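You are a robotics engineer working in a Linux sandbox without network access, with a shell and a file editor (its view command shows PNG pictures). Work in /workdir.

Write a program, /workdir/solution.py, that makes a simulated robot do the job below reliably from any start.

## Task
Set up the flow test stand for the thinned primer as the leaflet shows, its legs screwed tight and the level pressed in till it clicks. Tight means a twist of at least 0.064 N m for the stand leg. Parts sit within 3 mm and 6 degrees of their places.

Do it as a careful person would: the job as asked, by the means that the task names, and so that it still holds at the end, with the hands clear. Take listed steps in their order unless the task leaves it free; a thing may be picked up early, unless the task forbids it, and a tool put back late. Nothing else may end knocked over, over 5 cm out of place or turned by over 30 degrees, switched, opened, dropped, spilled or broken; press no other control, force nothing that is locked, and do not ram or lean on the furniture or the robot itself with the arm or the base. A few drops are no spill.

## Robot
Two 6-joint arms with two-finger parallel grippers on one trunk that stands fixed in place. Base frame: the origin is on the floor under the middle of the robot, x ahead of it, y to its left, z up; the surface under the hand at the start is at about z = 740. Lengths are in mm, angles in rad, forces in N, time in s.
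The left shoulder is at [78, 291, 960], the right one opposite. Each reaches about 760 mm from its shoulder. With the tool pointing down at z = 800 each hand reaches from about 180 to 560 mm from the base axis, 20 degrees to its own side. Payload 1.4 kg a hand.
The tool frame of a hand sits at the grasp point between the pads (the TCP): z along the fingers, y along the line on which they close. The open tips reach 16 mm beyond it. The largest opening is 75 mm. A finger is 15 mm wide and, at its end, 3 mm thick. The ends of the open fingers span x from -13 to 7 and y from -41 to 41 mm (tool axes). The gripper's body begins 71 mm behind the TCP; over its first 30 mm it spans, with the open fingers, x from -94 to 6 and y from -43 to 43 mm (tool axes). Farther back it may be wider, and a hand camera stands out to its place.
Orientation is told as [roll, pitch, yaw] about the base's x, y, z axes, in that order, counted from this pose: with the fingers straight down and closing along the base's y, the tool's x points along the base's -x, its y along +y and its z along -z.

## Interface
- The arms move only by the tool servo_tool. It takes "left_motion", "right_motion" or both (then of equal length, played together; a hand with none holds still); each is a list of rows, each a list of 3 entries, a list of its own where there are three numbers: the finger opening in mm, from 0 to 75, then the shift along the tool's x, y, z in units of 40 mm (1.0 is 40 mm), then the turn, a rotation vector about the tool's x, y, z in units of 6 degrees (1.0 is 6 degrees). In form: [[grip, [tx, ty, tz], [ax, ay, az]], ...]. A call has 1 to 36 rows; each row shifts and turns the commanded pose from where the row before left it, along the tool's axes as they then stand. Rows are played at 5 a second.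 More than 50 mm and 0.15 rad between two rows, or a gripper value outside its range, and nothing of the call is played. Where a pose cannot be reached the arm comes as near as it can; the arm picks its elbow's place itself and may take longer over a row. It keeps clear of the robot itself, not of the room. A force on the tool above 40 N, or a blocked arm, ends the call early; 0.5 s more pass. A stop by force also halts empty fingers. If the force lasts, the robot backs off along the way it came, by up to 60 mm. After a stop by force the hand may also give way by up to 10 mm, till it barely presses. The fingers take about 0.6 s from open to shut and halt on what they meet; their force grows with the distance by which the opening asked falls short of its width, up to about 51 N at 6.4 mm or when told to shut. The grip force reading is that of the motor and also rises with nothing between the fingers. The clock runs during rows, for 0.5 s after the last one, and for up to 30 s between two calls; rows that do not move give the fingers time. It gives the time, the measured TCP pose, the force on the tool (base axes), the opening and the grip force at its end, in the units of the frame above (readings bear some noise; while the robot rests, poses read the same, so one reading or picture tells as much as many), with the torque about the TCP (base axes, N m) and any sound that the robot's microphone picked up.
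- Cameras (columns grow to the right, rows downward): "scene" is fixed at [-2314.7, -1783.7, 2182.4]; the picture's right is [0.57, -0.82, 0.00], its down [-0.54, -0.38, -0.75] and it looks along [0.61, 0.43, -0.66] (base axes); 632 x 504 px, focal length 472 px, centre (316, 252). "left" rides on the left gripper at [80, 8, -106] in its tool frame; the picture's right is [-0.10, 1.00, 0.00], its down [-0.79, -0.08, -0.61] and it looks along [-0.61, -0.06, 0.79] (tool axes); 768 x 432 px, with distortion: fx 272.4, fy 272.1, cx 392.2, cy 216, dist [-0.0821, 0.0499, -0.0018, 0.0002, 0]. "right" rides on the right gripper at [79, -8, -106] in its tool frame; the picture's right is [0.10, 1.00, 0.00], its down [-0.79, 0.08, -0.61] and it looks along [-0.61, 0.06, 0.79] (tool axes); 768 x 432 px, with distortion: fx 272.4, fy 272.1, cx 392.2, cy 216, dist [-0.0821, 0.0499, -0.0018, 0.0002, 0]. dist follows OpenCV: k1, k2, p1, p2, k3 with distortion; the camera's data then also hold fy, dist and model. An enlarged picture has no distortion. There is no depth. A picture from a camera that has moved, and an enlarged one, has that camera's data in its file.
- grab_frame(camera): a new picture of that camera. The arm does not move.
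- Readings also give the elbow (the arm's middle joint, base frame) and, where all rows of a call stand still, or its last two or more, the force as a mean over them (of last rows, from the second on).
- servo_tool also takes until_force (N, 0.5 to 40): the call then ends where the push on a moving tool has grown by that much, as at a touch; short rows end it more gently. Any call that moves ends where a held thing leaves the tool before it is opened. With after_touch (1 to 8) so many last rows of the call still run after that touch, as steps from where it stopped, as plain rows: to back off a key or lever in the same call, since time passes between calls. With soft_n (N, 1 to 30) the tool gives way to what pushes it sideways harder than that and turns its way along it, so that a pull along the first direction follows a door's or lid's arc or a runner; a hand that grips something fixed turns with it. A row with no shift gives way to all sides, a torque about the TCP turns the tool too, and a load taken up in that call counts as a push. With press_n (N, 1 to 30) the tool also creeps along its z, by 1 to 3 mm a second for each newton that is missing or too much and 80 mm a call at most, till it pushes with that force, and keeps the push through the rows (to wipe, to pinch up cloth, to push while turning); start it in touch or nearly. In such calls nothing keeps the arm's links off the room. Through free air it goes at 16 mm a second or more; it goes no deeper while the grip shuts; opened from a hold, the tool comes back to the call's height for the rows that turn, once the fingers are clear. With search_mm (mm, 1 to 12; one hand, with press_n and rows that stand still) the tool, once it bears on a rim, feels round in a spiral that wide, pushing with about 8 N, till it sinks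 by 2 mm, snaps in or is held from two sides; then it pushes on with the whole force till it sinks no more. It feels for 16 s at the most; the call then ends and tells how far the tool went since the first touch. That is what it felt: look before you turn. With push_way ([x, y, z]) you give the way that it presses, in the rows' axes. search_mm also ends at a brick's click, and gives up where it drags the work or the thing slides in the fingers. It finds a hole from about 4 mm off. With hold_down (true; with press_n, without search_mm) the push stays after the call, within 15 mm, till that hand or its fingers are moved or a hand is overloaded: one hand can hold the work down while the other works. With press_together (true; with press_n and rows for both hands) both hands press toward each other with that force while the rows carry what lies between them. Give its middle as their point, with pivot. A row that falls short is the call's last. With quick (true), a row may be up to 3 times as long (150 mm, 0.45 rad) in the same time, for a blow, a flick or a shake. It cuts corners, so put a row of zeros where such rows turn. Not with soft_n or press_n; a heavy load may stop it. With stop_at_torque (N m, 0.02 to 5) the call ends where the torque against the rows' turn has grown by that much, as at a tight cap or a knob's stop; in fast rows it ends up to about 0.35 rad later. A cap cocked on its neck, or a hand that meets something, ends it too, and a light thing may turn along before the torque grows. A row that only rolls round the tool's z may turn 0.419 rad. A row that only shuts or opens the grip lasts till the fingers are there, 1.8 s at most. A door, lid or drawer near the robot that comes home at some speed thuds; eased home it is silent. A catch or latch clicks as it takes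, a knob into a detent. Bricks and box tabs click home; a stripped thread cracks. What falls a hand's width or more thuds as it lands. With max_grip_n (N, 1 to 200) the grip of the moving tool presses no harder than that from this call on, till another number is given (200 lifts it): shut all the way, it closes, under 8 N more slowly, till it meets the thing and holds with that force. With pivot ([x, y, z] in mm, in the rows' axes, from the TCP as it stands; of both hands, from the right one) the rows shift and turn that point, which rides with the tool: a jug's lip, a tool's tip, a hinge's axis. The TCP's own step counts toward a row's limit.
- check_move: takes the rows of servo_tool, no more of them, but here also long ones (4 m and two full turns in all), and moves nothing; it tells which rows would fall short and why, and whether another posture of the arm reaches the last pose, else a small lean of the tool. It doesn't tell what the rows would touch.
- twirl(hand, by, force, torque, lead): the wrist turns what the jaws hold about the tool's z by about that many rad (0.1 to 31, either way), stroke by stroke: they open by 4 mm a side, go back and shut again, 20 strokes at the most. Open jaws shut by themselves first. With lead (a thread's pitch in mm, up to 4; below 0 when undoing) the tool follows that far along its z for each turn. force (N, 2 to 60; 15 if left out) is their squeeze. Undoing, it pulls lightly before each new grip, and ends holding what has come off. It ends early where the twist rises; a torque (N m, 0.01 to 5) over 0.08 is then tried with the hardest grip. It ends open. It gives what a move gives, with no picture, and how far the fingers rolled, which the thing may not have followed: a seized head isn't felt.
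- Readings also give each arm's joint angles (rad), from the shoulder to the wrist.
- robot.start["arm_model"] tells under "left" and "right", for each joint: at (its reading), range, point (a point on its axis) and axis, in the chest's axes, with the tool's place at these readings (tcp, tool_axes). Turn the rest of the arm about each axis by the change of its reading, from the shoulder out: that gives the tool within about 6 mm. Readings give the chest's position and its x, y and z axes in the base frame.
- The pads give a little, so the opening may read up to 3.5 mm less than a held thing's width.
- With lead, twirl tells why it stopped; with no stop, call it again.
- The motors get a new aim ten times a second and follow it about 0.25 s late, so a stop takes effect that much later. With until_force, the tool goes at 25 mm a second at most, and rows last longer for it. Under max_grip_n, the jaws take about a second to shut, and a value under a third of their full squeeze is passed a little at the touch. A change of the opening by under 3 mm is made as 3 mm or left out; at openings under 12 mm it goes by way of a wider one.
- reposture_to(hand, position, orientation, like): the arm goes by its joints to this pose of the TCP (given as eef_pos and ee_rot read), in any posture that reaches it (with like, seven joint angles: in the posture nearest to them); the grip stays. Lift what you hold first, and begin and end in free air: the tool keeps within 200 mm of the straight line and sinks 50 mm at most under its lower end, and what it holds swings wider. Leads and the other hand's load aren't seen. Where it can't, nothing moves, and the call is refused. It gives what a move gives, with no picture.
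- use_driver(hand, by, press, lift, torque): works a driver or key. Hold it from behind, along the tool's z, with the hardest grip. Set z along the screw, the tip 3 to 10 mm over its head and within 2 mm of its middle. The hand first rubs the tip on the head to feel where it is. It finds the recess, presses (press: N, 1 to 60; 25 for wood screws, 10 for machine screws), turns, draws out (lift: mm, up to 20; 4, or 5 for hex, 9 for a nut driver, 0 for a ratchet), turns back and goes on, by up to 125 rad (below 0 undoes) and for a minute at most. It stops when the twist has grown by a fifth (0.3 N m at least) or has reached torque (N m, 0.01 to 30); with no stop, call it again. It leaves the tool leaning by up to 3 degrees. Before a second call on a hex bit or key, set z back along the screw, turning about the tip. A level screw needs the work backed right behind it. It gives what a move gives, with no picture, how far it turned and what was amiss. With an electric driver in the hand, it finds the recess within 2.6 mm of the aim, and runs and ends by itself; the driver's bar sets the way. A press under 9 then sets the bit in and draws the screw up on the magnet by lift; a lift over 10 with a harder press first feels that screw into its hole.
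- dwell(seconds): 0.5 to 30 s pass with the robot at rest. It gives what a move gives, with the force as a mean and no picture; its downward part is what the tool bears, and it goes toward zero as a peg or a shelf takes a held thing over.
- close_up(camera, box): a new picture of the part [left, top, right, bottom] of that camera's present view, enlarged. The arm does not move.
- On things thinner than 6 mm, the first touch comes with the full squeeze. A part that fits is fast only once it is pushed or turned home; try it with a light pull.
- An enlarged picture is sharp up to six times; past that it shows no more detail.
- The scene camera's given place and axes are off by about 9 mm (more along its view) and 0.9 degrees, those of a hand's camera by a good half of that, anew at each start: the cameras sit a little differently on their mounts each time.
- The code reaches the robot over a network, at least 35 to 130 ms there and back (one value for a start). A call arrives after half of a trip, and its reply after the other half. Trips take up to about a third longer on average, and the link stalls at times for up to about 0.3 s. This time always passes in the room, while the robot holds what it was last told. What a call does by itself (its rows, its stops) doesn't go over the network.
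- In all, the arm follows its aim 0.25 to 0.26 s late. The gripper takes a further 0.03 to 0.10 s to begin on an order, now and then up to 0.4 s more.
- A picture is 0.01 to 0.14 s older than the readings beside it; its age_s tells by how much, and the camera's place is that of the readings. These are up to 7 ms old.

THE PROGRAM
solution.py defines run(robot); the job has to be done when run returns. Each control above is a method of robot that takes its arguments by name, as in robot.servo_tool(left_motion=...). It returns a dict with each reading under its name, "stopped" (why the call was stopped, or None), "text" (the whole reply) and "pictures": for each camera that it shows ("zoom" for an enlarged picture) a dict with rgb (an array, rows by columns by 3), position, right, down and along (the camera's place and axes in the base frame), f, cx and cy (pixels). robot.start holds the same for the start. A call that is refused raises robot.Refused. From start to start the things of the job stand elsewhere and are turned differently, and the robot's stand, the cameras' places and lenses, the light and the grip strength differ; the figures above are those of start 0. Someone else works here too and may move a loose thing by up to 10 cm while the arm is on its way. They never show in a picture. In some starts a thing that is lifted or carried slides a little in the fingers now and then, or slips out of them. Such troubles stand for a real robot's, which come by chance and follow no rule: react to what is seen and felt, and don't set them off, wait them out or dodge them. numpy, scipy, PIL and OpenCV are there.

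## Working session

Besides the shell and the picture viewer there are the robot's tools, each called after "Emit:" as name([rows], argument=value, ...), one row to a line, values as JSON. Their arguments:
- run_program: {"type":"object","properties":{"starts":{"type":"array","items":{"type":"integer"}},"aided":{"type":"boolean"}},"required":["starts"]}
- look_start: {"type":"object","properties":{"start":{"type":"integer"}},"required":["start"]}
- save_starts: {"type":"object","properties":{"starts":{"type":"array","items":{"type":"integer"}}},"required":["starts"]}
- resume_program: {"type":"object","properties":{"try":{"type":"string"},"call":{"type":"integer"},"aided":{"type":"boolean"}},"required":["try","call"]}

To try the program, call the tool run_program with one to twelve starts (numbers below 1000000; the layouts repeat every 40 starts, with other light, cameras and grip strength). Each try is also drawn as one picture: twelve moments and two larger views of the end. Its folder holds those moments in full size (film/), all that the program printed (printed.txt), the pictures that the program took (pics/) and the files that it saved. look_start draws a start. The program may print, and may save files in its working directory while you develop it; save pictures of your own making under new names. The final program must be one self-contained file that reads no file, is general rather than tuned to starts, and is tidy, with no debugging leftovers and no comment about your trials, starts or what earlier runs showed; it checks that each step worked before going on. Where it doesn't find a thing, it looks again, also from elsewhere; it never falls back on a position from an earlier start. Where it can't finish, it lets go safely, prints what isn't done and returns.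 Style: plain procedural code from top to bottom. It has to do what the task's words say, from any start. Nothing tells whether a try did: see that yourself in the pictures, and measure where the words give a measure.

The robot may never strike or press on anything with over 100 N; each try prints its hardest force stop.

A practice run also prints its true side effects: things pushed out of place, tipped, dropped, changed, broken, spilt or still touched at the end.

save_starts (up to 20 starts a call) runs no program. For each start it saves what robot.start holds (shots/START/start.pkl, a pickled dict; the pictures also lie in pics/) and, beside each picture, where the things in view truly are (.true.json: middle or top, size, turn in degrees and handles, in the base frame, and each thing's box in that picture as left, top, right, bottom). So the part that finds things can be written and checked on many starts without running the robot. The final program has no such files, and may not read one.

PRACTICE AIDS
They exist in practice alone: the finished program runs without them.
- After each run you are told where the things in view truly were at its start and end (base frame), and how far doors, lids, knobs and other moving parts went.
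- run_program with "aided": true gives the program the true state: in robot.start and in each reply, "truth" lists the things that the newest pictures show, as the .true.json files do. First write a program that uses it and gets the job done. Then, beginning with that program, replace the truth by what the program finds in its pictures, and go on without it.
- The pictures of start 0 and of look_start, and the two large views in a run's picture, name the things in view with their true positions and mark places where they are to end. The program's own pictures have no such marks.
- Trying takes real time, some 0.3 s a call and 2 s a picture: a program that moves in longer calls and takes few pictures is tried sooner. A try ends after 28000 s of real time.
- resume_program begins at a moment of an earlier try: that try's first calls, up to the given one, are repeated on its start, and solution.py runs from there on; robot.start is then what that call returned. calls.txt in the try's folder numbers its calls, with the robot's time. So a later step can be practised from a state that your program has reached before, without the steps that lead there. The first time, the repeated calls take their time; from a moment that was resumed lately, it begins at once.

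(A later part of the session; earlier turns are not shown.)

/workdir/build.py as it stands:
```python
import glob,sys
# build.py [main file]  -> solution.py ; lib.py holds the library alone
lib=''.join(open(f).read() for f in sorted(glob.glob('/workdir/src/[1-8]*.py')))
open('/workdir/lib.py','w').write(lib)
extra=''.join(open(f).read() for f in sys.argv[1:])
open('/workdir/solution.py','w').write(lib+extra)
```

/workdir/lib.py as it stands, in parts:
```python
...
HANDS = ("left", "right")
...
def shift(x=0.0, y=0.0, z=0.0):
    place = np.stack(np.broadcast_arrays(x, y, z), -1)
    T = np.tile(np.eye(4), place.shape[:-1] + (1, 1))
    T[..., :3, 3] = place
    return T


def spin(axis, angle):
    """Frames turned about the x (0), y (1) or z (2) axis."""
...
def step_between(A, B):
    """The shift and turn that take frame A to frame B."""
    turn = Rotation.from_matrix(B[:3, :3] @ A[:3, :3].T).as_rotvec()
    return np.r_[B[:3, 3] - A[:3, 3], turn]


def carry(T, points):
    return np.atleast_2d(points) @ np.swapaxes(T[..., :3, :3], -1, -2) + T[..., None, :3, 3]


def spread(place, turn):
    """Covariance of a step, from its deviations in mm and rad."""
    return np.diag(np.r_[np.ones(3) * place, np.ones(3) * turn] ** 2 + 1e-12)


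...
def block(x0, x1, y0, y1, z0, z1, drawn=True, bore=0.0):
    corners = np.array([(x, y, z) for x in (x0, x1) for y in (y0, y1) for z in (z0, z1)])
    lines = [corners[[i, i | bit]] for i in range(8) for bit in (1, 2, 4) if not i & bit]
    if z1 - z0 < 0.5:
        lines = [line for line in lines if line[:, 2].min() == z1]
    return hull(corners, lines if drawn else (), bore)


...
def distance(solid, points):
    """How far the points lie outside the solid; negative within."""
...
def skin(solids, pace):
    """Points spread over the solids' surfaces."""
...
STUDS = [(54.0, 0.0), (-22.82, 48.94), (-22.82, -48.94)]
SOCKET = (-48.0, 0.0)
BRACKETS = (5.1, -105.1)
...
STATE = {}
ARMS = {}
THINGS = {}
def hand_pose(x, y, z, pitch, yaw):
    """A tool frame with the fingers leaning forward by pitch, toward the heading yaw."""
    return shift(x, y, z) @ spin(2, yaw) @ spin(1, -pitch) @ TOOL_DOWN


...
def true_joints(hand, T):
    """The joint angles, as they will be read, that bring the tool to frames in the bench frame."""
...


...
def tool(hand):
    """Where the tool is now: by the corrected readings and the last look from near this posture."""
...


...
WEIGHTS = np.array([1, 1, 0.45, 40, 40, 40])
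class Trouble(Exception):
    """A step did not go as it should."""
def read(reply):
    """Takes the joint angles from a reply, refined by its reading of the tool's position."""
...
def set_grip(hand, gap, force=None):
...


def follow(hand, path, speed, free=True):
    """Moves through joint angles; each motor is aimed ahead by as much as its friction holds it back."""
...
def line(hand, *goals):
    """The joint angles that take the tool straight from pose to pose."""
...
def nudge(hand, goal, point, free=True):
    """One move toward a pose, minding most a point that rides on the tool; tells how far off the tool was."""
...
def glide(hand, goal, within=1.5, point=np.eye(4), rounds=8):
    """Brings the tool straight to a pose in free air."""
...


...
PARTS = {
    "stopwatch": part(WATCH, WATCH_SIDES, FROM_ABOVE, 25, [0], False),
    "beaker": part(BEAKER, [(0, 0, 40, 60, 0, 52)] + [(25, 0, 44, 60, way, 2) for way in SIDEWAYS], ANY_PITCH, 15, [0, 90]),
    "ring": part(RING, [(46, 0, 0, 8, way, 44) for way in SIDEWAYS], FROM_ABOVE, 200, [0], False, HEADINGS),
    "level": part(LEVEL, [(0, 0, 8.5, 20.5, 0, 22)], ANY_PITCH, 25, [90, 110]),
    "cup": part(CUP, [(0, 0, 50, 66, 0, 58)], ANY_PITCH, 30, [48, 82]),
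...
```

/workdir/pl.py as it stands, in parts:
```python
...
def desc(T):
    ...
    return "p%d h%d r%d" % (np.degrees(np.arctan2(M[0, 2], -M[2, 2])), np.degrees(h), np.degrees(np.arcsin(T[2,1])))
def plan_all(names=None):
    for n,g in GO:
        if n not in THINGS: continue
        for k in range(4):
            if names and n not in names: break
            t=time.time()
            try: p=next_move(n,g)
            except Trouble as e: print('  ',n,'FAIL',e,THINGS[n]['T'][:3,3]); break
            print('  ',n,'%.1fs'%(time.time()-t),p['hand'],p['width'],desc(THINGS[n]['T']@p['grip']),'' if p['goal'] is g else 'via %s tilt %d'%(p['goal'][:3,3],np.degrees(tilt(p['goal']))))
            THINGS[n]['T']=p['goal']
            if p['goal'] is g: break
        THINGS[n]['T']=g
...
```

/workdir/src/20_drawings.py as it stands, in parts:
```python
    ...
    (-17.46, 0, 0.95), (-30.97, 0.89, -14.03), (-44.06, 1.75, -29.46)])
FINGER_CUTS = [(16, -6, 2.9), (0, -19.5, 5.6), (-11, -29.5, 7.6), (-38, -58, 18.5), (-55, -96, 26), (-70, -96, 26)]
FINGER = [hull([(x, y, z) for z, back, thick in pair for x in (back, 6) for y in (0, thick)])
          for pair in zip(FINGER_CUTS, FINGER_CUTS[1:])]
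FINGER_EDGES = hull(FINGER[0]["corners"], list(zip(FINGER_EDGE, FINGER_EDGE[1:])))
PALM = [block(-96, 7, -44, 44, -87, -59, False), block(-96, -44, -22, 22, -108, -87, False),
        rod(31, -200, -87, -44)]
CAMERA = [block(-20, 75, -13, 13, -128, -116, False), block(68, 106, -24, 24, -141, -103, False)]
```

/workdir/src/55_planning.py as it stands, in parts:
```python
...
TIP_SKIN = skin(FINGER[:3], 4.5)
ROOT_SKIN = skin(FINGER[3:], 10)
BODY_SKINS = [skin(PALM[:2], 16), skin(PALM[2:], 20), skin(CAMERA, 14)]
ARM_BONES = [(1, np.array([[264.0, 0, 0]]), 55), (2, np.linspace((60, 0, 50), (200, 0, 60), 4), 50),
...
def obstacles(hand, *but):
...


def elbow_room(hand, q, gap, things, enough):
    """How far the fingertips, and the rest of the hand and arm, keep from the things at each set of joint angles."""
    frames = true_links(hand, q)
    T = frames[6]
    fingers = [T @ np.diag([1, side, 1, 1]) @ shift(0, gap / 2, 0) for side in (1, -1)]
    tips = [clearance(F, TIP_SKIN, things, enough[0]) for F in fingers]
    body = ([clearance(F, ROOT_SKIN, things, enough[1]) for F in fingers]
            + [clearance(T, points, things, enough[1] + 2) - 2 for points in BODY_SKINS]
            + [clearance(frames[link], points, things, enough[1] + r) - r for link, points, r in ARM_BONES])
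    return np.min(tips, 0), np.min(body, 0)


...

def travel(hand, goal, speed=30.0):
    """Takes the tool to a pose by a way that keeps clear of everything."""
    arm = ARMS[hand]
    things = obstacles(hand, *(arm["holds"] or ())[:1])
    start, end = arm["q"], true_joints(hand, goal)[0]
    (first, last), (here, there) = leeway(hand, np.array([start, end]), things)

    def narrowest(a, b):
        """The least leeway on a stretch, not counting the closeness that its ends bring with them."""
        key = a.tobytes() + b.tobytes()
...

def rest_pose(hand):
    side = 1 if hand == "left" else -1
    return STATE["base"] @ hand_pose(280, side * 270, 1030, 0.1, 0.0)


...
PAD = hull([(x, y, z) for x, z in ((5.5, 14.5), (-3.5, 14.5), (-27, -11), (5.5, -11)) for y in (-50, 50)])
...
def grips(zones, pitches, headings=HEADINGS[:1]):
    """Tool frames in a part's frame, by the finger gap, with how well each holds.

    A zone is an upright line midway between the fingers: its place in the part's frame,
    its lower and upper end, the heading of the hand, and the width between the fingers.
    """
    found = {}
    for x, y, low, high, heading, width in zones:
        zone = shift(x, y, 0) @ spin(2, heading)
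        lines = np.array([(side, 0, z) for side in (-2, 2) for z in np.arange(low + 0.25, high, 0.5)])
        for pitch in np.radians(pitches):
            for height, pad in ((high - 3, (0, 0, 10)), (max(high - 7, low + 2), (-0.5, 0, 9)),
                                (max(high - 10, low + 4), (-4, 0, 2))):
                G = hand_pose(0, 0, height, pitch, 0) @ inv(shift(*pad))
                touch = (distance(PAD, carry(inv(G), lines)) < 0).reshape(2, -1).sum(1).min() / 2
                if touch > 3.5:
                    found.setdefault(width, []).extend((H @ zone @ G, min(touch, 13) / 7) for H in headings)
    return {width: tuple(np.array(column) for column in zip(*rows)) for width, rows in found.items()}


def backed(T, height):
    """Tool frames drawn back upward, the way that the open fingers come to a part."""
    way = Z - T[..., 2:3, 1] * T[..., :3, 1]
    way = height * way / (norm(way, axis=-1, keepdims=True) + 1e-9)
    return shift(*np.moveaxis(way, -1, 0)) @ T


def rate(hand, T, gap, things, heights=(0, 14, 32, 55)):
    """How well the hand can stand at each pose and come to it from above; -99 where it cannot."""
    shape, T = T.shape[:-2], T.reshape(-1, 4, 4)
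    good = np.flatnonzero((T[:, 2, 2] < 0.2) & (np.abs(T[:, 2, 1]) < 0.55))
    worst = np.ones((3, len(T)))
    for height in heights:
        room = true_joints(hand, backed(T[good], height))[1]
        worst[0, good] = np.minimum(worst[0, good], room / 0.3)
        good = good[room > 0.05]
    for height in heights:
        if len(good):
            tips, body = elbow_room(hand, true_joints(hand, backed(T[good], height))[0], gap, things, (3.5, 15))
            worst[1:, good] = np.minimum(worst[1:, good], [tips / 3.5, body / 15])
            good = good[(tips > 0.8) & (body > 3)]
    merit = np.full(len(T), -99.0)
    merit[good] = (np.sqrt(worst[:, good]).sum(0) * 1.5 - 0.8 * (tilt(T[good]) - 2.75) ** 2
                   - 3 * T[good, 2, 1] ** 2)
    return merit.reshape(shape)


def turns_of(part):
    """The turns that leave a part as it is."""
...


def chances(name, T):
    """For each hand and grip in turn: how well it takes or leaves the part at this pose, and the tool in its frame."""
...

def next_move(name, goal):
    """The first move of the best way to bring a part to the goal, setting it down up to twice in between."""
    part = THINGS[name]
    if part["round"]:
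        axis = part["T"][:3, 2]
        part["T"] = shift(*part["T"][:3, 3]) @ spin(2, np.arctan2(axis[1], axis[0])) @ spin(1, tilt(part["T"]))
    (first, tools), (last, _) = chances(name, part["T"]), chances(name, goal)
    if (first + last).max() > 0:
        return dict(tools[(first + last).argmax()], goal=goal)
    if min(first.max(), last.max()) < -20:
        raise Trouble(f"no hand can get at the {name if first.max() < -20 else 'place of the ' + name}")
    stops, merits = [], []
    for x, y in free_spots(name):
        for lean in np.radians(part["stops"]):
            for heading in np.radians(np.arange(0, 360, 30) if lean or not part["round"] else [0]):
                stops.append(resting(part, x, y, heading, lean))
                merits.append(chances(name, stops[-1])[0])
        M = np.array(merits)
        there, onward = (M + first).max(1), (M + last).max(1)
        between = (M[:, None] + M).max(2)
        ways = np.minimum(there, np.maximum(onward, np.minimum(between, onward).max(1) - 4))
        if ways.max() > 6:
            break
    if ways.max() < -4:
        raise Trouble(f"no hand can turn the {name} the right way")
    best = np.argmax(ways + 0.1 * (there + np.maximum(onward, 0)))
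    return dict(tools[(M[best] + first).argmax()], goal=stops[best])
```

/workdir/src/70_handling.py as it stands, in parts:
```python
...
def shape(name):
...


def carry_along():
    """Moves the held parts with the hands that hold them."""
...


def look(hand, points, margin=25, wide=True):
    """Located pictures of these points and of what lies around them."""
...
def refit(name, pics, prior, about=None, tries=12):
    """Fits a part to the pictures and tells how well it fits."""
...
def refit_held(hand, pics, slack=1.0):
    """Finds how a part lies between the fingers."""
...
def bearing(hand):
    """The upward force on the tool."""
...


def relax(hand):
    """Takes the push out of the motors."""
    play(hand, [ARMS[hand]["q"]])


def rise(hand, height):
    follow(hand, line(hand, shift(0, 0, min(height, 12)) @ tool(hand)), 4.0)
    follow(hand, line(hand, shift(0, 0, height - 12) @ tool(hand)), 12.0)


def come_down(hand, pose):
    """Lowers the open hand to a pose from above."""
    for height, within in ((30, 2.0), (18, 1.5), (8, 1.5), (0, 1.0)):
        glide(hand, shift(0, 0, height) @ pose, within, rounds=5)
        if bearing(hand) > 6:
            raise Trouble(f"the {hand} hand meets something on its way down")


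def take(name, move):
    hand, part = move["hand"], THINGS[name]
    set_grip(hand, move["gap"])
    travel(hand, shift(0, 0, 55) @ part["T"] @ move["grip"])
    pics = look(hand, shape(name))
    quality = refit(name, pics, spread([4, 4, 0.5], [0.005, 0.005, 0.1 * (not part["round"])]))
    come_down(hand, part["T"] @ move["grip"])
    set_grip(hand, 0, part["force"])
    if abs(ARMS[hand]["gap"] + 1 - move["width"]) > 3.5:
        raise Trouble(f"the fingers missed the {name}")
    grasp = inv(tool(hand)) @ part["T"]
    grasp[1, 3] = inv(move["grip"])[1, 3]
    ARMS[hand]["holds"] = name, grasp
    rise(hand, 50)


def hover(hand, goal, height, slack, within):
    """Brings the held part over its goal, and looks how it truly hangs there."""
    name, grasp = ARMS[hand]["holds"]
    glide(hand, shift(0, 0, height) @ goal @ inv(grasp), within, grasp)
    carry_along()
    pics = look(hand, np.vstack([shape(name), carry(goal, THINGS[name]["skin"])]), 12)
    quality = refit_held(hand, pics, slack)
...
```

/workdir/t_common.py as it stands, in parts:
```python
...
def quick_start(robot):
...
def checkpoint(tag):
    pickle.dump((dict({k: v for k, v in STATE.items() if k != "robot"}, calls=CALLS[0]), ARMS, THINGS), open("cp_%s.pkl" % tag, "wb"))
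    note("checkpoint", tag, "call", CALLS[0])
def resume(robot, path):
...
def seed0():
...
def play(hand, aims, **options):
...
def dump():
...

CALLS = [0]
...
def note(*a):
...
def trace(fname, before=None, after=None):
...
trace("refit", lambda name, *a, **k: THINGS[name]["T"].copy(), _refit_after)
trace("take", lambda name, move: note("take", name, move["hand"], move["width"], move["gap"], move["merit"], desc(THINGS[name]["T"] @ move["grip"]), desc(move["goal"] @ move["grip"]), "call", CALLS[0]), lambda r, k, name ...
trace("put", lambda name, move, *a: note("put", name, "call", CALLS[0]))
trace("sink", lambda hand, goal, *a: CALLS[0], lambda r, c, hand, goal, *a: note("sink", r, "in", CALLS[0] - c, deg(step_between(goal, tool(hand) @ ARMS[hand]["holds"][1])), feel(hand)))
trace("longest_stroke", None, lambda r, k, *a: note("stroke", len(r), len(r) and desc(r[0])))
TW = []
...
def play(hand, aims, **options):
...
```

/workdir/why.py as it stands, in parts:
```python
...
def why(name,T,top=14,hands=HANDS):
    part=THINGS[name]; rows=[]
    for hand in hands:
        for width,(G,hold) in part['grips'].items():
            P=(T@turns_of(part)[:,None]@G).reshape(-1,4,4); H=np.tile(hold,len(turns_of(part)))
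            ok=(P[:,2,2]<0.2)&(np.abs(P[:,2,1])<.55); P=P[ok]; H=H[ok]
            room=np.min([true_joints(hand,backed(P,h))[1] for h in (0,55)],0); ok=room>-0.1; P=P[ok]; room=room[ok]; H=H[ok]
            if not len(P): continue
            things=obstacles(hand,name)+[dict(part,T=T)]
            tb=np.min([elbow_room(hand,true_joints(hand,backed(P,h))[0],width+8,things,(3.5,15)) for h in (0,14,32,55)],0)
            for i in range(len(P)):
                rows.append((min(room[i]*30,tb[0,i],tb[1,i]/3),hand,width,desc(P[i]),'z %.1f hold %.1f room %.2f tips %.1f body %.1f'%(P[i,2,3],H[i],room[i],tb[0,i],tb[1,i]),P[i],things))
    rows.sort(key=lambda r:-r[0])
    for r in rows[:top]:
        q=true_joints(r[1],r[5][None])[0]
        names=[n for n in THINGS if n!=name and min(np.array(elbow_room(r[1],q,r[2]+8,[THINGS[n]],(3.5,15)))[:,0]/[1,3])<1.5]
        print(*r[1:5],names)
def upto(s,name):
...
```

View /workdir/v/a.png

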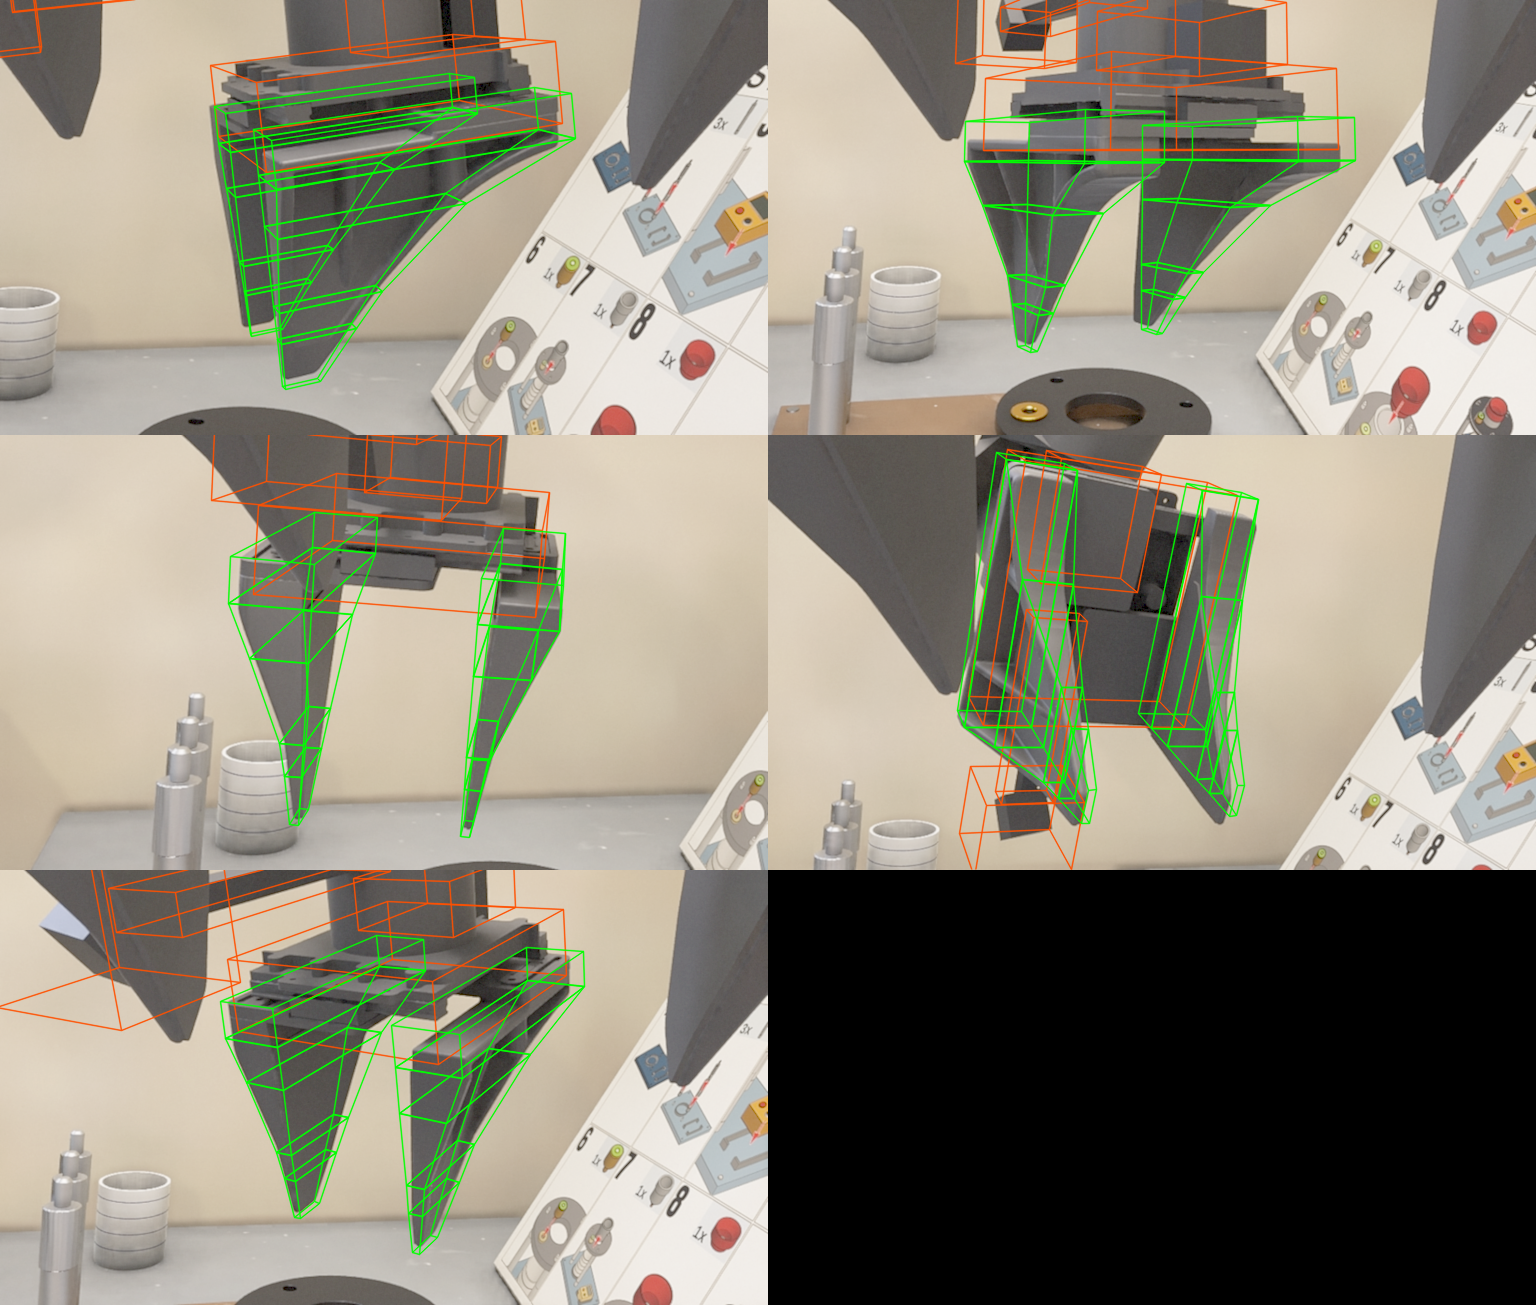

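```bash
cd /workdir && python3 - <<'E'
s=open('src/20_drawings.py').read()
s=s.replace("(-55, -96, 26), (-70, -96, 26)]","(-55, -96, 25.5), (-63, -96, 25.5)]")
s=s.replace("block(-96, 7, -44, 44, -87, -59, False)","block(-95, 6, -43, 43, -87, -60, False)")
open('src/20_drawings.py','w').write(s)
s=open('src/55_planning.py').read()
s=s.replace("ROOT_SKIN = skin(FINGER[3:], 10)","ROOT_SKIN = skin(FINGER[3:], 8)")
s=s.replace("[skin(PALM[:2], 16), skin(PALM[2:], 20), skin(CAMERA, 14)]","[skin(PALM[:1], 10), skin(PALM[1:], 18), skin(CAMERA, 14)]")
s=s.replace("enough[1] + 2) - 2 for","enough[1] + 1) - 1 for")
a=s.index("    found = {}\n"); b=s.index("def backed")
s=s[:a]+'''    found = {}
    for x, y, low, high, heading, width in zones:
        zone = shift(x, y, 0) @ spin(2, heading)
        lines = np.array([(side, 0, z) for side in (-2, 2) for z in np.arange(low + 0.25, high, 0.5)])
        for pitch in np.radians(pitches):
            G = hand_pose(0, 0, high, pitch, 0)
            lowest = carry(G, PAD["corners"])[:, 2].min() - high
            depths = (6.5, 10, 17) if abs(pitch) < 1.3 else -lowest + np.array([-4, 0, (high - low) / 2])
            for depth in depths:
                tries = shift(np.arange(-22.0, 23), 0, -lowest - depth) @ G
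                inside = distance(PAD, carry(inv(tries), lines).reshape(-1, 3)).reshape(len(tries), 2, -1)
                touch = np.clip(-inside, 0, 1.5).sum(2).min(1) / 3
                deep = carry(inv(tries), (0, 0, high - 3))[:, 0, 2] < -4
                i = np.argmax(np.convolve(np.minimum(touch, 14) - 9 * deep, [1, 2, 3, 2, 1], "same"))
                if touch[i] > 3:
                    found.setdefault(width, []).extend((H @ zone @ tries[i], min(touch[i], 12) / 6) for H in headings)
    return {width: tuple(np.array(column) for column in zip(*rows)) for width, rows in found.items()}


'''+s[b:]
open('src/55_planning.py','w').write(s)
E
python3 build.py; cat > tmp_a.py <<'E'
from why import *
print([len(p) for p in BODY_SKINS],len(ROOT_SKIN),len(TIP_SKIN))
for n in ('stopwatch','level','leg','ring'):
    for w,(G,h) in PARTS[n]['grips'].items():
        print(n,w,len(G))
G,h=PARTS['level']['grips'][22]
for g,hh in zip(G,h):
    if g[2,2]<0.3: print(desc(g),g[:3,3],round(hh,1),carry(inv(g),(0,0,16))[0],end=' | ')
print()
for s,n in ((2,'stopwatch'),(2,'beaker')):
    g=upto(s,n)
    for m in ('stopwatch','beaker','level','cup','sieve'): 
        if m in THINGS: THINGS[m]['T']=shift(0,-900,0)
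    print(s,n); why(n,g,5)
    if n=='stopwatch': why(n,shift(0,0,3)@g@shift(0,0,8)@spin(0,.17)@shift(0,0,-8),5)
E
sed -i "s/'z %.1f hold/'x %.0f z %.1f hold/; s/%(P\[i,2,3\],H/%(P[i,0,3],P[i,2,3],H/" why.py; python3 tmp_a.py | sed 's/  */ /g'
```

```text
[304, 127, 96] 183 363
stopwatch 44 198
stopwatch 60 198
level 22 96
leg 18 96
ring 44 1584
p-100 h0 r0 [ 0. 0. 24.5] 2.0 [-8.37 0. -1.48] | p-100 h0 r0 [-1. 0. 20.5] 2.0 [-4.26 0. -1.77] | p-100 h0 r0 [ 7. 0. 14.5] 1.9 [0.26 0. 7.15] | p-90 h0 r0 [-2. 0. 24.5] 1.9 [-8.5 0. -2. ] | p-90 h0 r0 [-2. 0. 20.5] 2.0 [-4.5 0. -2. ] | p-90 h0 r0 [-2. 0. 14.5] 1.8 [ 1.5 0. -2. ] | p-80 h0 r0 [-3. 0. 24.5] 1.7 [-8.89 0. -1.48] | p-80 h0 r0 [-2. 0. 20.5] 2.0 [-4.78 0. -1.19] | p-80 h0 r0 [-1. 0. 14.5] 1.8 [ 1.3 0. -1.25] | p-70 h0 r0 [-7. 0. 32.11] 0.5 [-17.53 0. -1.07] | p-70 h0 r0 [-5. 0. 25.11] 1.5 [-10.27 0. -1.58] | p-59 h0 r0 [-8. 0. 28.38] 0.9 [-14.72 0. -0.74] | p-59 h0 r0 [-4. 0. 21.38] 1.9 [-6.66 0. -0.77] | p-50 h0 r0 [-11. 0. 27.61] 0.8 [-15.97 0. -0.96] | p-50 h0 r0 [-8. 0. 24.11] 1.4 [-11.36 0. -0.91] | p-50 h0 r0 [-2. 0. 17.11] 2.0 [-2.14 0. -0.82] | p-40 h0 r0 [ 4. 0. 27.36] 0.9 [-4.24 0. 11.27] | p-40 h0 r0 [ 4. 0. 23.86] 1.4 [-1.99 0. 8.59] | p-40 h0 r0 [-3. 0. 16.86] 2.0 [-2.85 0. -1.27] | p-29 h0 r0 [ 3. 0. 28.31] 0.8 [-3.56 0. 12.16] | p-29 h0 r0 [ 3. 0. 24.81] 1.4 [-1.81 0. 9.13] | p-29 h0 r0 [-3. 0. 17.81] 2.0 [-3.5 0. 0.07] | p-20 h0 r0 [ 2. 0. 28.82] 0.8 [-2.51 0. 12.73] | p-20 h0 r0 [ 2. 0. 25.32] 1.4 [-1.31 0. 9.44] | p-20 h0 r0 [-1. 0. 18.32] 2.0 [-1.73 0. 1.84] | p-10 h0 r0 [ 1. 0. 28.89] 0.8 [-1.25 0. 12.87] | p-10 h0 r0 [ 1. 0. 25.39] 1.4 [-0.65 0. 9.42] | p-10 h0 r0 [-1. 0. 18.39] 2.0 [-1.4 0. 2.18] | p0 h0 r0 [ 0. 0. 28.5] 1.0 [ 0. 0. 12.5] | p0 h0 r0 [ 0. 0. 25.] 1.5 [0. 0. 9.] | p0 h0 r0 [-2. 0.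 18.] 2.0 [-2. 0. 2.] | p10 h0 r0 [-2. 0. 29.23] 0.8 [ 0.33 0. 13.38] | p10 h0 r0 [-2. 0. 25.73] 1.3 [-0.28 0. 9.93] | p10 h0 r0 [-2. 0. 18.73] 2.0 [-1.49 0. 3.04] | p20 h0 r0 [-3. 0. 29.51] 0.6 [ 1.8 0. 13.72] | p20 h0 r0 [-3. 0. 26.01] 1.2 [ 0.6 0. 10.43] | p20 h0 r0 [-4. 0. 19.01] 2.0 [-2.73 0. 4.19] | p29 h0 r0 [-5. 0. 29.31] 0.5 [ 2.32 0. 14.02] | p29 h0 r0 [-5. 0. 25.81] 1.1 [ 0.57 0. 10.99] | p29 h0 r0 [-5. 0. 18.81] 2.0 [-2.93 0. 4.93] | p40 h0 r0 [-6. 0. 28.64] 0.5 [ 3.53 0. 13.54] | p40 h0 r0 [-6. 0. 25.14] 1.1 [ 1.28 0. 10.86] | p40 h0 r0 [-6. 0. 18.14] 2.0 [-3.22 0. 5.5 ] | p50 h0 r0 [-7. 0. 27.53] 0.6 [ 4.34 0. 12.78] | p50 h0 r0 [-7. 0. 24.03] 1.1 [ 1.65 0. 10.53] | p50 h0 r0 [-6. 0. 17.03] 2.0 [-3.06 0. 5.26] | p59 h0 r0 [-8. 0. 26.01] 0.6 [ 4.67 0. 11.93] | p59 h0 r0 [-8. 0. 22.51] 1.2 [ 1.64 0. 10.18] | p59 h0 r0 [-6. 0. 15.51] 2.0 [-3.42 0. 4.95] | p70 h0 r0 [-8. 0. 24.13] 0.6 [ 4.9 0. 10.3] | p70 h0 r0 [-8. 0. 20.63] 1.2 [1.61 0. 9.1 ] | p70 h0 r0 [-5. 0. 13.63] 2.0 [-3.94 0. 3.89] | p80 h0 r0 [-9. 0. 20.5] 1.0 [2.87 0. 9.64] | p80 h0 r0 [-7. 0. 14.5] 1.9 [-2.69 0. 6.63] | p90 h0 r0 [-9. 0. 20.5] 0.8 [4.5 0. 9. ] | p90 h0 r0 [-5. 0. 14.5] 1.8 [-1.5 0. 5. ] | p100 h0 r0 [ 1. 0. 20.5] 0.8 [ 4.26 0. -1.77] | p100 h0 r0 [ 2. 0. 14.5] 1.8 [-1.82 0. -1.71] | 
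2 stopwatch
right 44 p29 h0 r0 x 17 z 37.3 hold 0.5 room 0.33 tips 0.6 body -3.3 ['plate', 'leg1']
right 44 p29 h0 r0 x 17 z 33.8 hold 1.1 room 0.34 tips 0.1 body -3.3 ['plate', 'leg1']
right 44 p29 h0 r0 x 17 z 26.8 hold 1.9 room 0.37 tips -1.1 body -3.3 ['plate', 'leg1']
right 44 p50 h0 r0 x -19 z 35.5 hold 0.6 room 1.19 tips 0.8 body -3.6 ['plate', 'leg1']
right 60 p50 h90 r0 x 5 z 25.0 hold 1.9 room 0.09 tips -0.9 body -3.8 ['plate', 'holders']
right 44 p50 h0 r9 x -19 z 38.3 hold 0.6 room 1.21 tips -0.5 body 12.0 ['plate']
right 44 p50 h0 r9 x -2 z 38.3 hold 0.6 room 1.23 tips -0.5 body 8.7 ['plate']
right 44 p50 h0 r9 x 15 z 38.3 hold 0.6 room 1.18 tips -0.5 body 6.2 ['plate']
right 44 p40 h0 r9 x -18 z 39.4 hold 0.5 room 1.24 tips -0.5 body 10.6 ['plate']
right 44 p40 h0 r9 x -1 z 39.4 hold 0.5 room 1.19 tips -0.5 body 7.8 ['plate']
2 beaker
left 2 p40 h-30 r0 x -18 z 84.1 hold 0.5 room 0.38 tips 2.1 body 5.5 []
right 2 p40 h29 r0 x -18 z 84.1 hold 0.5 room 0.51 tips 2.1 body 5.5 []
left 2 p50 h-30 r0 x -19 z 83.0 hold 0.6 room 0.96 tips 2.3 body 5.2 []
right 2 p49 h29 r0 x -19 z 83.0 hold 0.6 room 1.08 tips 2.3 body 5.2 []
right 2 p50 h-30 r0 x -19 z 83.0 hold 0.6 room 0.14 tips 2.3 body 5.2 []
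```

```bash
cd /workdir && python3 - <<'E'
s=open('src/55_planning.py').read()
s=s.replace("def rate(hand, T, gap, things, heights=(0, 14, 32, 55)):","def rate(hand, T, gap, things, heights=(0, 14, 32, 55), slack=0.0):")
s=s.replace("        good = good[room > 0.05]\n    for height","        good = good[room > 0.06 - 0.02 * slack]\n    for height")
s=s.replace('''            worst[1:, good] = np.minimum(worst[1:, good], [tips / 3.5, body / 15])
            good = good[(tips > 0.8) & (body > 3)]''','''            worst[1:, good] = np.minimum(worst[1:, good], [(tips + slack) / (3.5 + slack), (body + slack) / (15 + slack)])
            good = good[(tips + slack > 0.8) & (body + slack > 3)]''')
s=s.replace('''def next_move(name, goal):
    """The first move of the best way to bring a part to the goal, setting it down up to twice in between."""''','''def next_move(name, goals):
    """The first move of the best way to bring a part to one of the goals, with up to two stops in between."""''')
s=s.replace('''    (first, tools), (last, _) = chances(name, part["T"]), chances(name, goal)
    if (first + last).max() > 0:
        return dict(tools[(first + last).argmax()], goal=goal)
''','''    first, tools = chances(name, part["T"])
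    ends = np.array([chances(name, goal)[0] - 0.4 * i for i, goal in enumerate(goals)])
    last = ends.max(0)
    if (first + last).max() > 0:
        best = (first + last).argmax()
        return dict(tools[best], goal=goals[ends[:, best].argmax()], final=True)
''')
s=s.replace("goal=stops[best])","goal=stops[best], final=False)")
s=s.replace('''def rest_pose(hand):''','''def park(*hands):
    """Takes the hands out of each other's way, to where they overlook the bench."""
    for hand in hands:
        if norm(WEIGHTS * step_between(tool(hand), rest_pose(hand))) > 25:
            travel(hand, rest_pose(hand))


def rest_pose(hand):''')
s=s.replace("speed=30.0):\n    \"\"\"Takes the tool","speed=36.0):\n    \"\"\"Takes the tool")
open('src/55_planning.py','w').write(s)

s=open('src/70_handling.py').read()
a=s.index("def relax(")
s=s[:a]+'''def relax(hand):
    """Takes the push out of the motors."""
    play(hand, [ARMS[hand]["q"]])


def let_go(hand, gap):
    relax(hand)
    carry_along()
    ARMS[hand]["holds"] = None
    set_grip(hand, gap)


def rise(hand, height):
    """Draws the hand back upward, slowly at first, as far as the arm allows."""
    start = tool(hand)
    poses = [shift(0, 0, up) @ start if ARMS[hand]["holds"] else backed(start, up) for up in np.arange(12, height, 6)]
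    poses = np.array(poses)[np.cumprod(true_joints(hand, np.array(poses))[1] > -0.01) > 0]
    for part, speed in ((poses[:1], 4.0), (poses[1:], 14.0)):
        if len(part):
            follow(hand, line(hand, part[-1]), speed)


def come_down(hand, pose):
    """Lowers the open hand to a pose from above."""
    for height, within in ((28, 2.5), (12, 1.5), (0, 1.0)):
        glide(hand, backed(pose, height), within, rounds=5)
        if bearing(hand) > 6:
            raise Trouble(f"the {hand} hand meets something on its way down")


def take(name, move):
    hand, part = move["hand"], THINGS[name]
    set_grip(hand, move["width"] + 16)
    travel(hand, backed(part["T"] @ move["grip"], 55))
    refit(name, look(hand, shape(name)), spread([4, 4, 0.5], [0.005, 0.005, 0.1 * (not part["round"])]))
    pose = part["T"] @ move["grip"]
    gaps = np.minimum(move["width"] + np.array([16, 12, 8]), 75)
    merits = np.array([rate(hand, pose, gap, obstacles(hand), slack=1.0) for gap in gaps]) + 0.02 * gaps
    if merits.max() < 0:
        raise Trouble(f"the {name} lies otherwise than it seemed")
    if merits.argmax():
        set_grip(hand, gaps[merits.argmax()])
    come_down(hand, pose)
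    set_grip(hand, 0, part["force"])
    if abs(ARMS[hand]["gap"] + 1 - move["width"]) > 3.5:
        raise Trouble(f"the fingers missed the {name}")
    grasp = inv(tool(hand)) @ part["T"]
    grasp[1, 3] = inv(move["grip"])[1, 3]
    ARMS[hand]["holds"] = name, grasp
    rise(hand, 55)


def facing(hand, goal):
    """The goal, turned so that the hand gets there best with the part as it lies in the fingers."""
    name, grasp = ARMS[hand]["holds"]
    goals = goal @ turns_of(THINGS[name])
    merit = rate(hand, goals @ inv(grasp), ARMS[hand]["gap"] + 8, obstacles(hand, name), slack=2.5)
    if merit.max() < -50:
        raise Trouble(f"the {name} lies badly in the fingers")
    return goals[merit.argmax()]


def hover(hand, goal, height, slack):
    """Brings the held part over its goal, and looks how it truly hangs there."""
    name, grasp = ARMS[hand]["holds"]
    glide(hand, shift(0, 0, height) @ goal @ inv(grasp), 2.0, grasp)
    carry_along()
    pics = look(hand, np.vstack([shape(name), carry(goal, THINGS[name]["skin"])]), 12)
    refit_held(hand, pics, slack)


def sink(hand, goal):
    """Lowers the held part till it bears on something, and tells how far above its goal that is."""
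    grasp = ARMS[hand]["holds"][1]
    heights = [(tool(hand) @ grasp)[2, 3] - goal[2, 3]]
    while heights[-1] > 0 and len(heights) < 60:
        nudge(hand, shift(0, 0, max(heights[-1] - 3, -1.5)) @ goal @ inv(grasp), grasp, False)
        heights.append((tool(hand) @ grasp)[2, 3] - goal[2, 3])
        patience = 2 if heights[-1] < 1.2 else 6
        if bearing(hand) > 6 or len(heights) > patience and heights[-1] > heights[-1 - patience] - 1:
            break
    return heights[-1]


def put(hand, goal, lead):
    """Sets the held part down at its goal; lead is the height from which it has to go straight down."""
    name, grasp = ARMS[hand]["holds"]
    goal = facing(hand, goal)
    travel(hand, shift(0, 0, lead + 25) @ goal @ inv(grasp))
    hover(hand, goal, lead + 20, 2.0)
    for _ in range(4):
        hover(hand, goal, lead + 5, 0.7)
        grasp = ARMS[hand]["holds"][1]
        glide(hand, shift(0, 0, lead + 2) @ goal @ inv(grasp), 0.8, grasp)
        if sink(hand, goal) < 2:
            return
        relax(hand)
    raise Trouble(f"the {name} does not go into its place")


def bring(name, goals, lead):
    """Brings a part to its goal, and tells which hand still holds it there."""
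    for _ in range(4):
        park(*HANDS)
        move = next_move(name, goals)
        hand = move["hand"]
        take(name, move)
        put(hand, move["goal"], lead if move["final"] else 0)
        if move["final"]:
            return hand
        leave(hand)
        refit(name, look(hand, shape(name)), spread(3, 0.05))
    raise Trouble(f"the {name} cannot be turned the right way")


def leave(hand):
    let_go(hand, ARMS[hand]["gap"] + 9)
    rise(hand, 55)


# ---------------------------------------------------------------- screwing a leg tight

def twist(hand, centre):
    """The torque on the tool about the upright through a point."""
    reply = STATE["reply"]
    lever = STATE["base"][:3, :3].T @ (tool(hand)[:3, 3] - centre) / 1000
    return reply[hand + "_moment"][2] + np.cross(lever, reply[hand + "_contact_force"])[2]


def longest_stroke(name, hand):
    """The tool poses of the longest clockwise stroke about a leg, and at which of them to come and go."""
    G, hold = THINGS[name]["grips"][18]
    G = G[(hold > 1.8) & (G[:, 2, 2] < -0.6)]
    poses = shift(*THINGS[name]["T"][:3, 3]) @ spin(2, np.radians(np.arange(180, -180, -10)))[:, None] @ G
    free, entry = rate(hand, poses, 32, obstacles(hand), (0,)) > 2.5, rate(hand, poses, 32, obstacles(hand))
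    strokes = [(last - first + 0.1 * entry[first:last, g].max(), first, last, g)
               for g in range(len(G))
               for first, last in np.flatnonzero(np.diff(np.r_[0, free[:, g], 0])).reshape(-1, 2)]
    length, first, last, g = max(strokes, default=(0, 0, 0, 0))
    if length < 4:
        raise Trouble(f"there is no room to turn the {name}")
    return poses[first:last, g], entry[first:last, g].argmax()


def screw_tight(name, hand):
    """Turns a leg down its stud, stroke by stroke, till the fingers slip on it twice."""
    stroke, entry = longest_stroke(name, hand)
    set_grip(hand, 32)
    travel(hand, backed(stroke[entry], 45))
    look(hand, shape(name))
    come_down(hand, stroke[entry])
    felt, back = [0, 0], stroke[entry::-1]
    while min(felt[-2:]) < 0.13:
        if (len(felt) - 4) * (len(stroke) - 1) > 150:
            raise Trouble(f"the {name} does not get tight")
        follow(hand, line(hand, *back), 38.0)
        glide(hand, stroke[0], 3.0)
        set_grip(hand, 0, 34)
        if abs(ARMS[hand]["gap"] - 17) > 2:
            raise Trouble(f"the fingers missed the {name}")
        turn = stroke[:5] if felt[-1] > 0.13 else stroke
        follow(hand, line(hand, *(shift(0, 0, tool(hand)[2, 3] - stroke[0][2, 3] - 1) @ turn)), 38.0, False)
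        felt.append(twist(hand, THINGS[name]["T"][:3, 3]))
        let_go(hand, 32)
        back = turn[::-1]
    follow(hand, line(hand, *stroke[np.linspace(len(back) - 1, entry, 20).round().astype(int)]), 38.0)
    rise(hand, 55)
'''
open('src/70_handling.py','w').write(s)
s=open('t_common.py').read()
s=s.replace('''move["width"], move["gap"], move["merit"], desc(THINGS[name]["T"] @ move["grip"]), desc(move["goal"] @ move["grip"]), "call", CALLS[0])''','''move["width"], desc(THINGS[name]["T"] @ move["grip"]), "grip at", move["grip"][:3, 3], "final" if move["final"] else move["goal"][:3, 3], "call", CALLS[0], "t", STATE["reply"]["time"])''')
s=s.replace('''trace("put", lambda name, move, *a: note("put", name, "call", CALLS[0]))''','''trace("facing", None, lambda r, k, hand, goal: note("put", r[:3, 3], desc(r @ inv(ARMS[hand]["holds"][1])), "call", CALLS[0]))''')
s=s.replace('''note("stroke", len(r), len(r) and desc(r[0]))''','''note("stroke", len(r[0]), r[1], desc(r[0][0]))''')
s=s.replace('''    note("checkpoint", tag, "call", CALLS[0])''','''    note("checkpoint", tag, "call", CALLS[0], "t", STATE["reply"]["time"])''')
open('t_common.py','w').write(s)
s=open('pl.py').read()
s=s.replace("p=next_move(n,g)","p=next_move(n,goals_of(n,g))").replace("p['goal'] is g","p['final']")
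s=s.replace("def plan_all","""def goals_of(n,g):
    if n!='stopwatch': return [g]
    return [shift(0,0,up)@g@shift(0,-21.5,0)@spin(0,t)@shift(0,22 if t else 21.5,0) for up,t in ((0,0),(2.5,0),(0.7,.14),(3,.14))]
def plan_all""")
open('pl.py','w').write(s)
E
cat > t_leg.py <<'E'

def run(robot):
    quick_start(robot)
    seed0()
    for name, stud in (("leg0", 0), ("leg1", 2), ("leg2", 1)):
        hand = bring(name, [shift(*STUDS[stud], 15)], 9.5)
        leave(hand)
        THINGS[name]["T"] = shift(*STUDS[stud], 13.5)
        screw_tight(name, hand)
        refit(name, look(hand, shape(name)), spread(1.5, 0.01))
        THINGS[name]["T"] = shift(*STUDS[stud], 12)
        THINGS[name]["fixed"] = True
        checkpoint(name)
    g = shift(*BRACKETS, 14)
    W = [shift(0,0,up)@g@shift(0,-21.5,0)@spin(0,t)@shift(0,22 if t else 21.5,0) for up,t in ((0,0),(2.5,0),(0.7,.14),(3,.14))]
    for name, goals, lead in (("stopwatch", W, 7), ("beaker", [shift(0, 0, 15)], 5), ("ring", [shift(0, 0, 122)], 14)):
        hand = bring(name, goals, lead)
        leave(hand)
        refit(name, look(hand, shape(name)), spread(2, 0.02))
        checkpoint(name)
    hand = bring("level", [shift(*SOCKET, 126)], 7)
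    checkpoint("level")
    dump()
E
python3 build.py t_common.py t_leg.py; python3 pl.py 0 2
```

```text
start 0 [480.   0. 740.]
   leg0 0.6s left 18 p29 h0 r0 
   leg1 0.6s left 18 p29 h0 r0 
   leg2 0.6s left 18 p-20 h59 r0 
   stopwatch 1.3s right 60 p10 h68 r0 
   beaker 1.3s left 2 p29 h75 r0 
   ring 0.9s left 44 p20 h-14 r0 
   level 0.6s right 22 p-20 h-59 r0 
   cup 0.5s right 58 p29 h29 r0 
   sieve 0.6s right 58 p41 h-58 r6 
start 2 [580.   0. 740.]
   leg0 0.4s right 18 p50 h59 r0 
   leg1 0.4s left 18 p50 h0 r0 
   leg2 0.4s left 18 p40 h0 r0 
   stopwatch 0.6s right 44 p19 h125 r0 
   beaker 0.9s left 2 p40 h-90 r0 
   ring 0.5s left 44 p40 h-45 r0 
   level FAIL no hand can get at the level [ -79.  -235.     5.5]
   cup 0.5s right 58 p50 h0 r0 
   sieve 0.6s right 58 p50 h29 r0 
```

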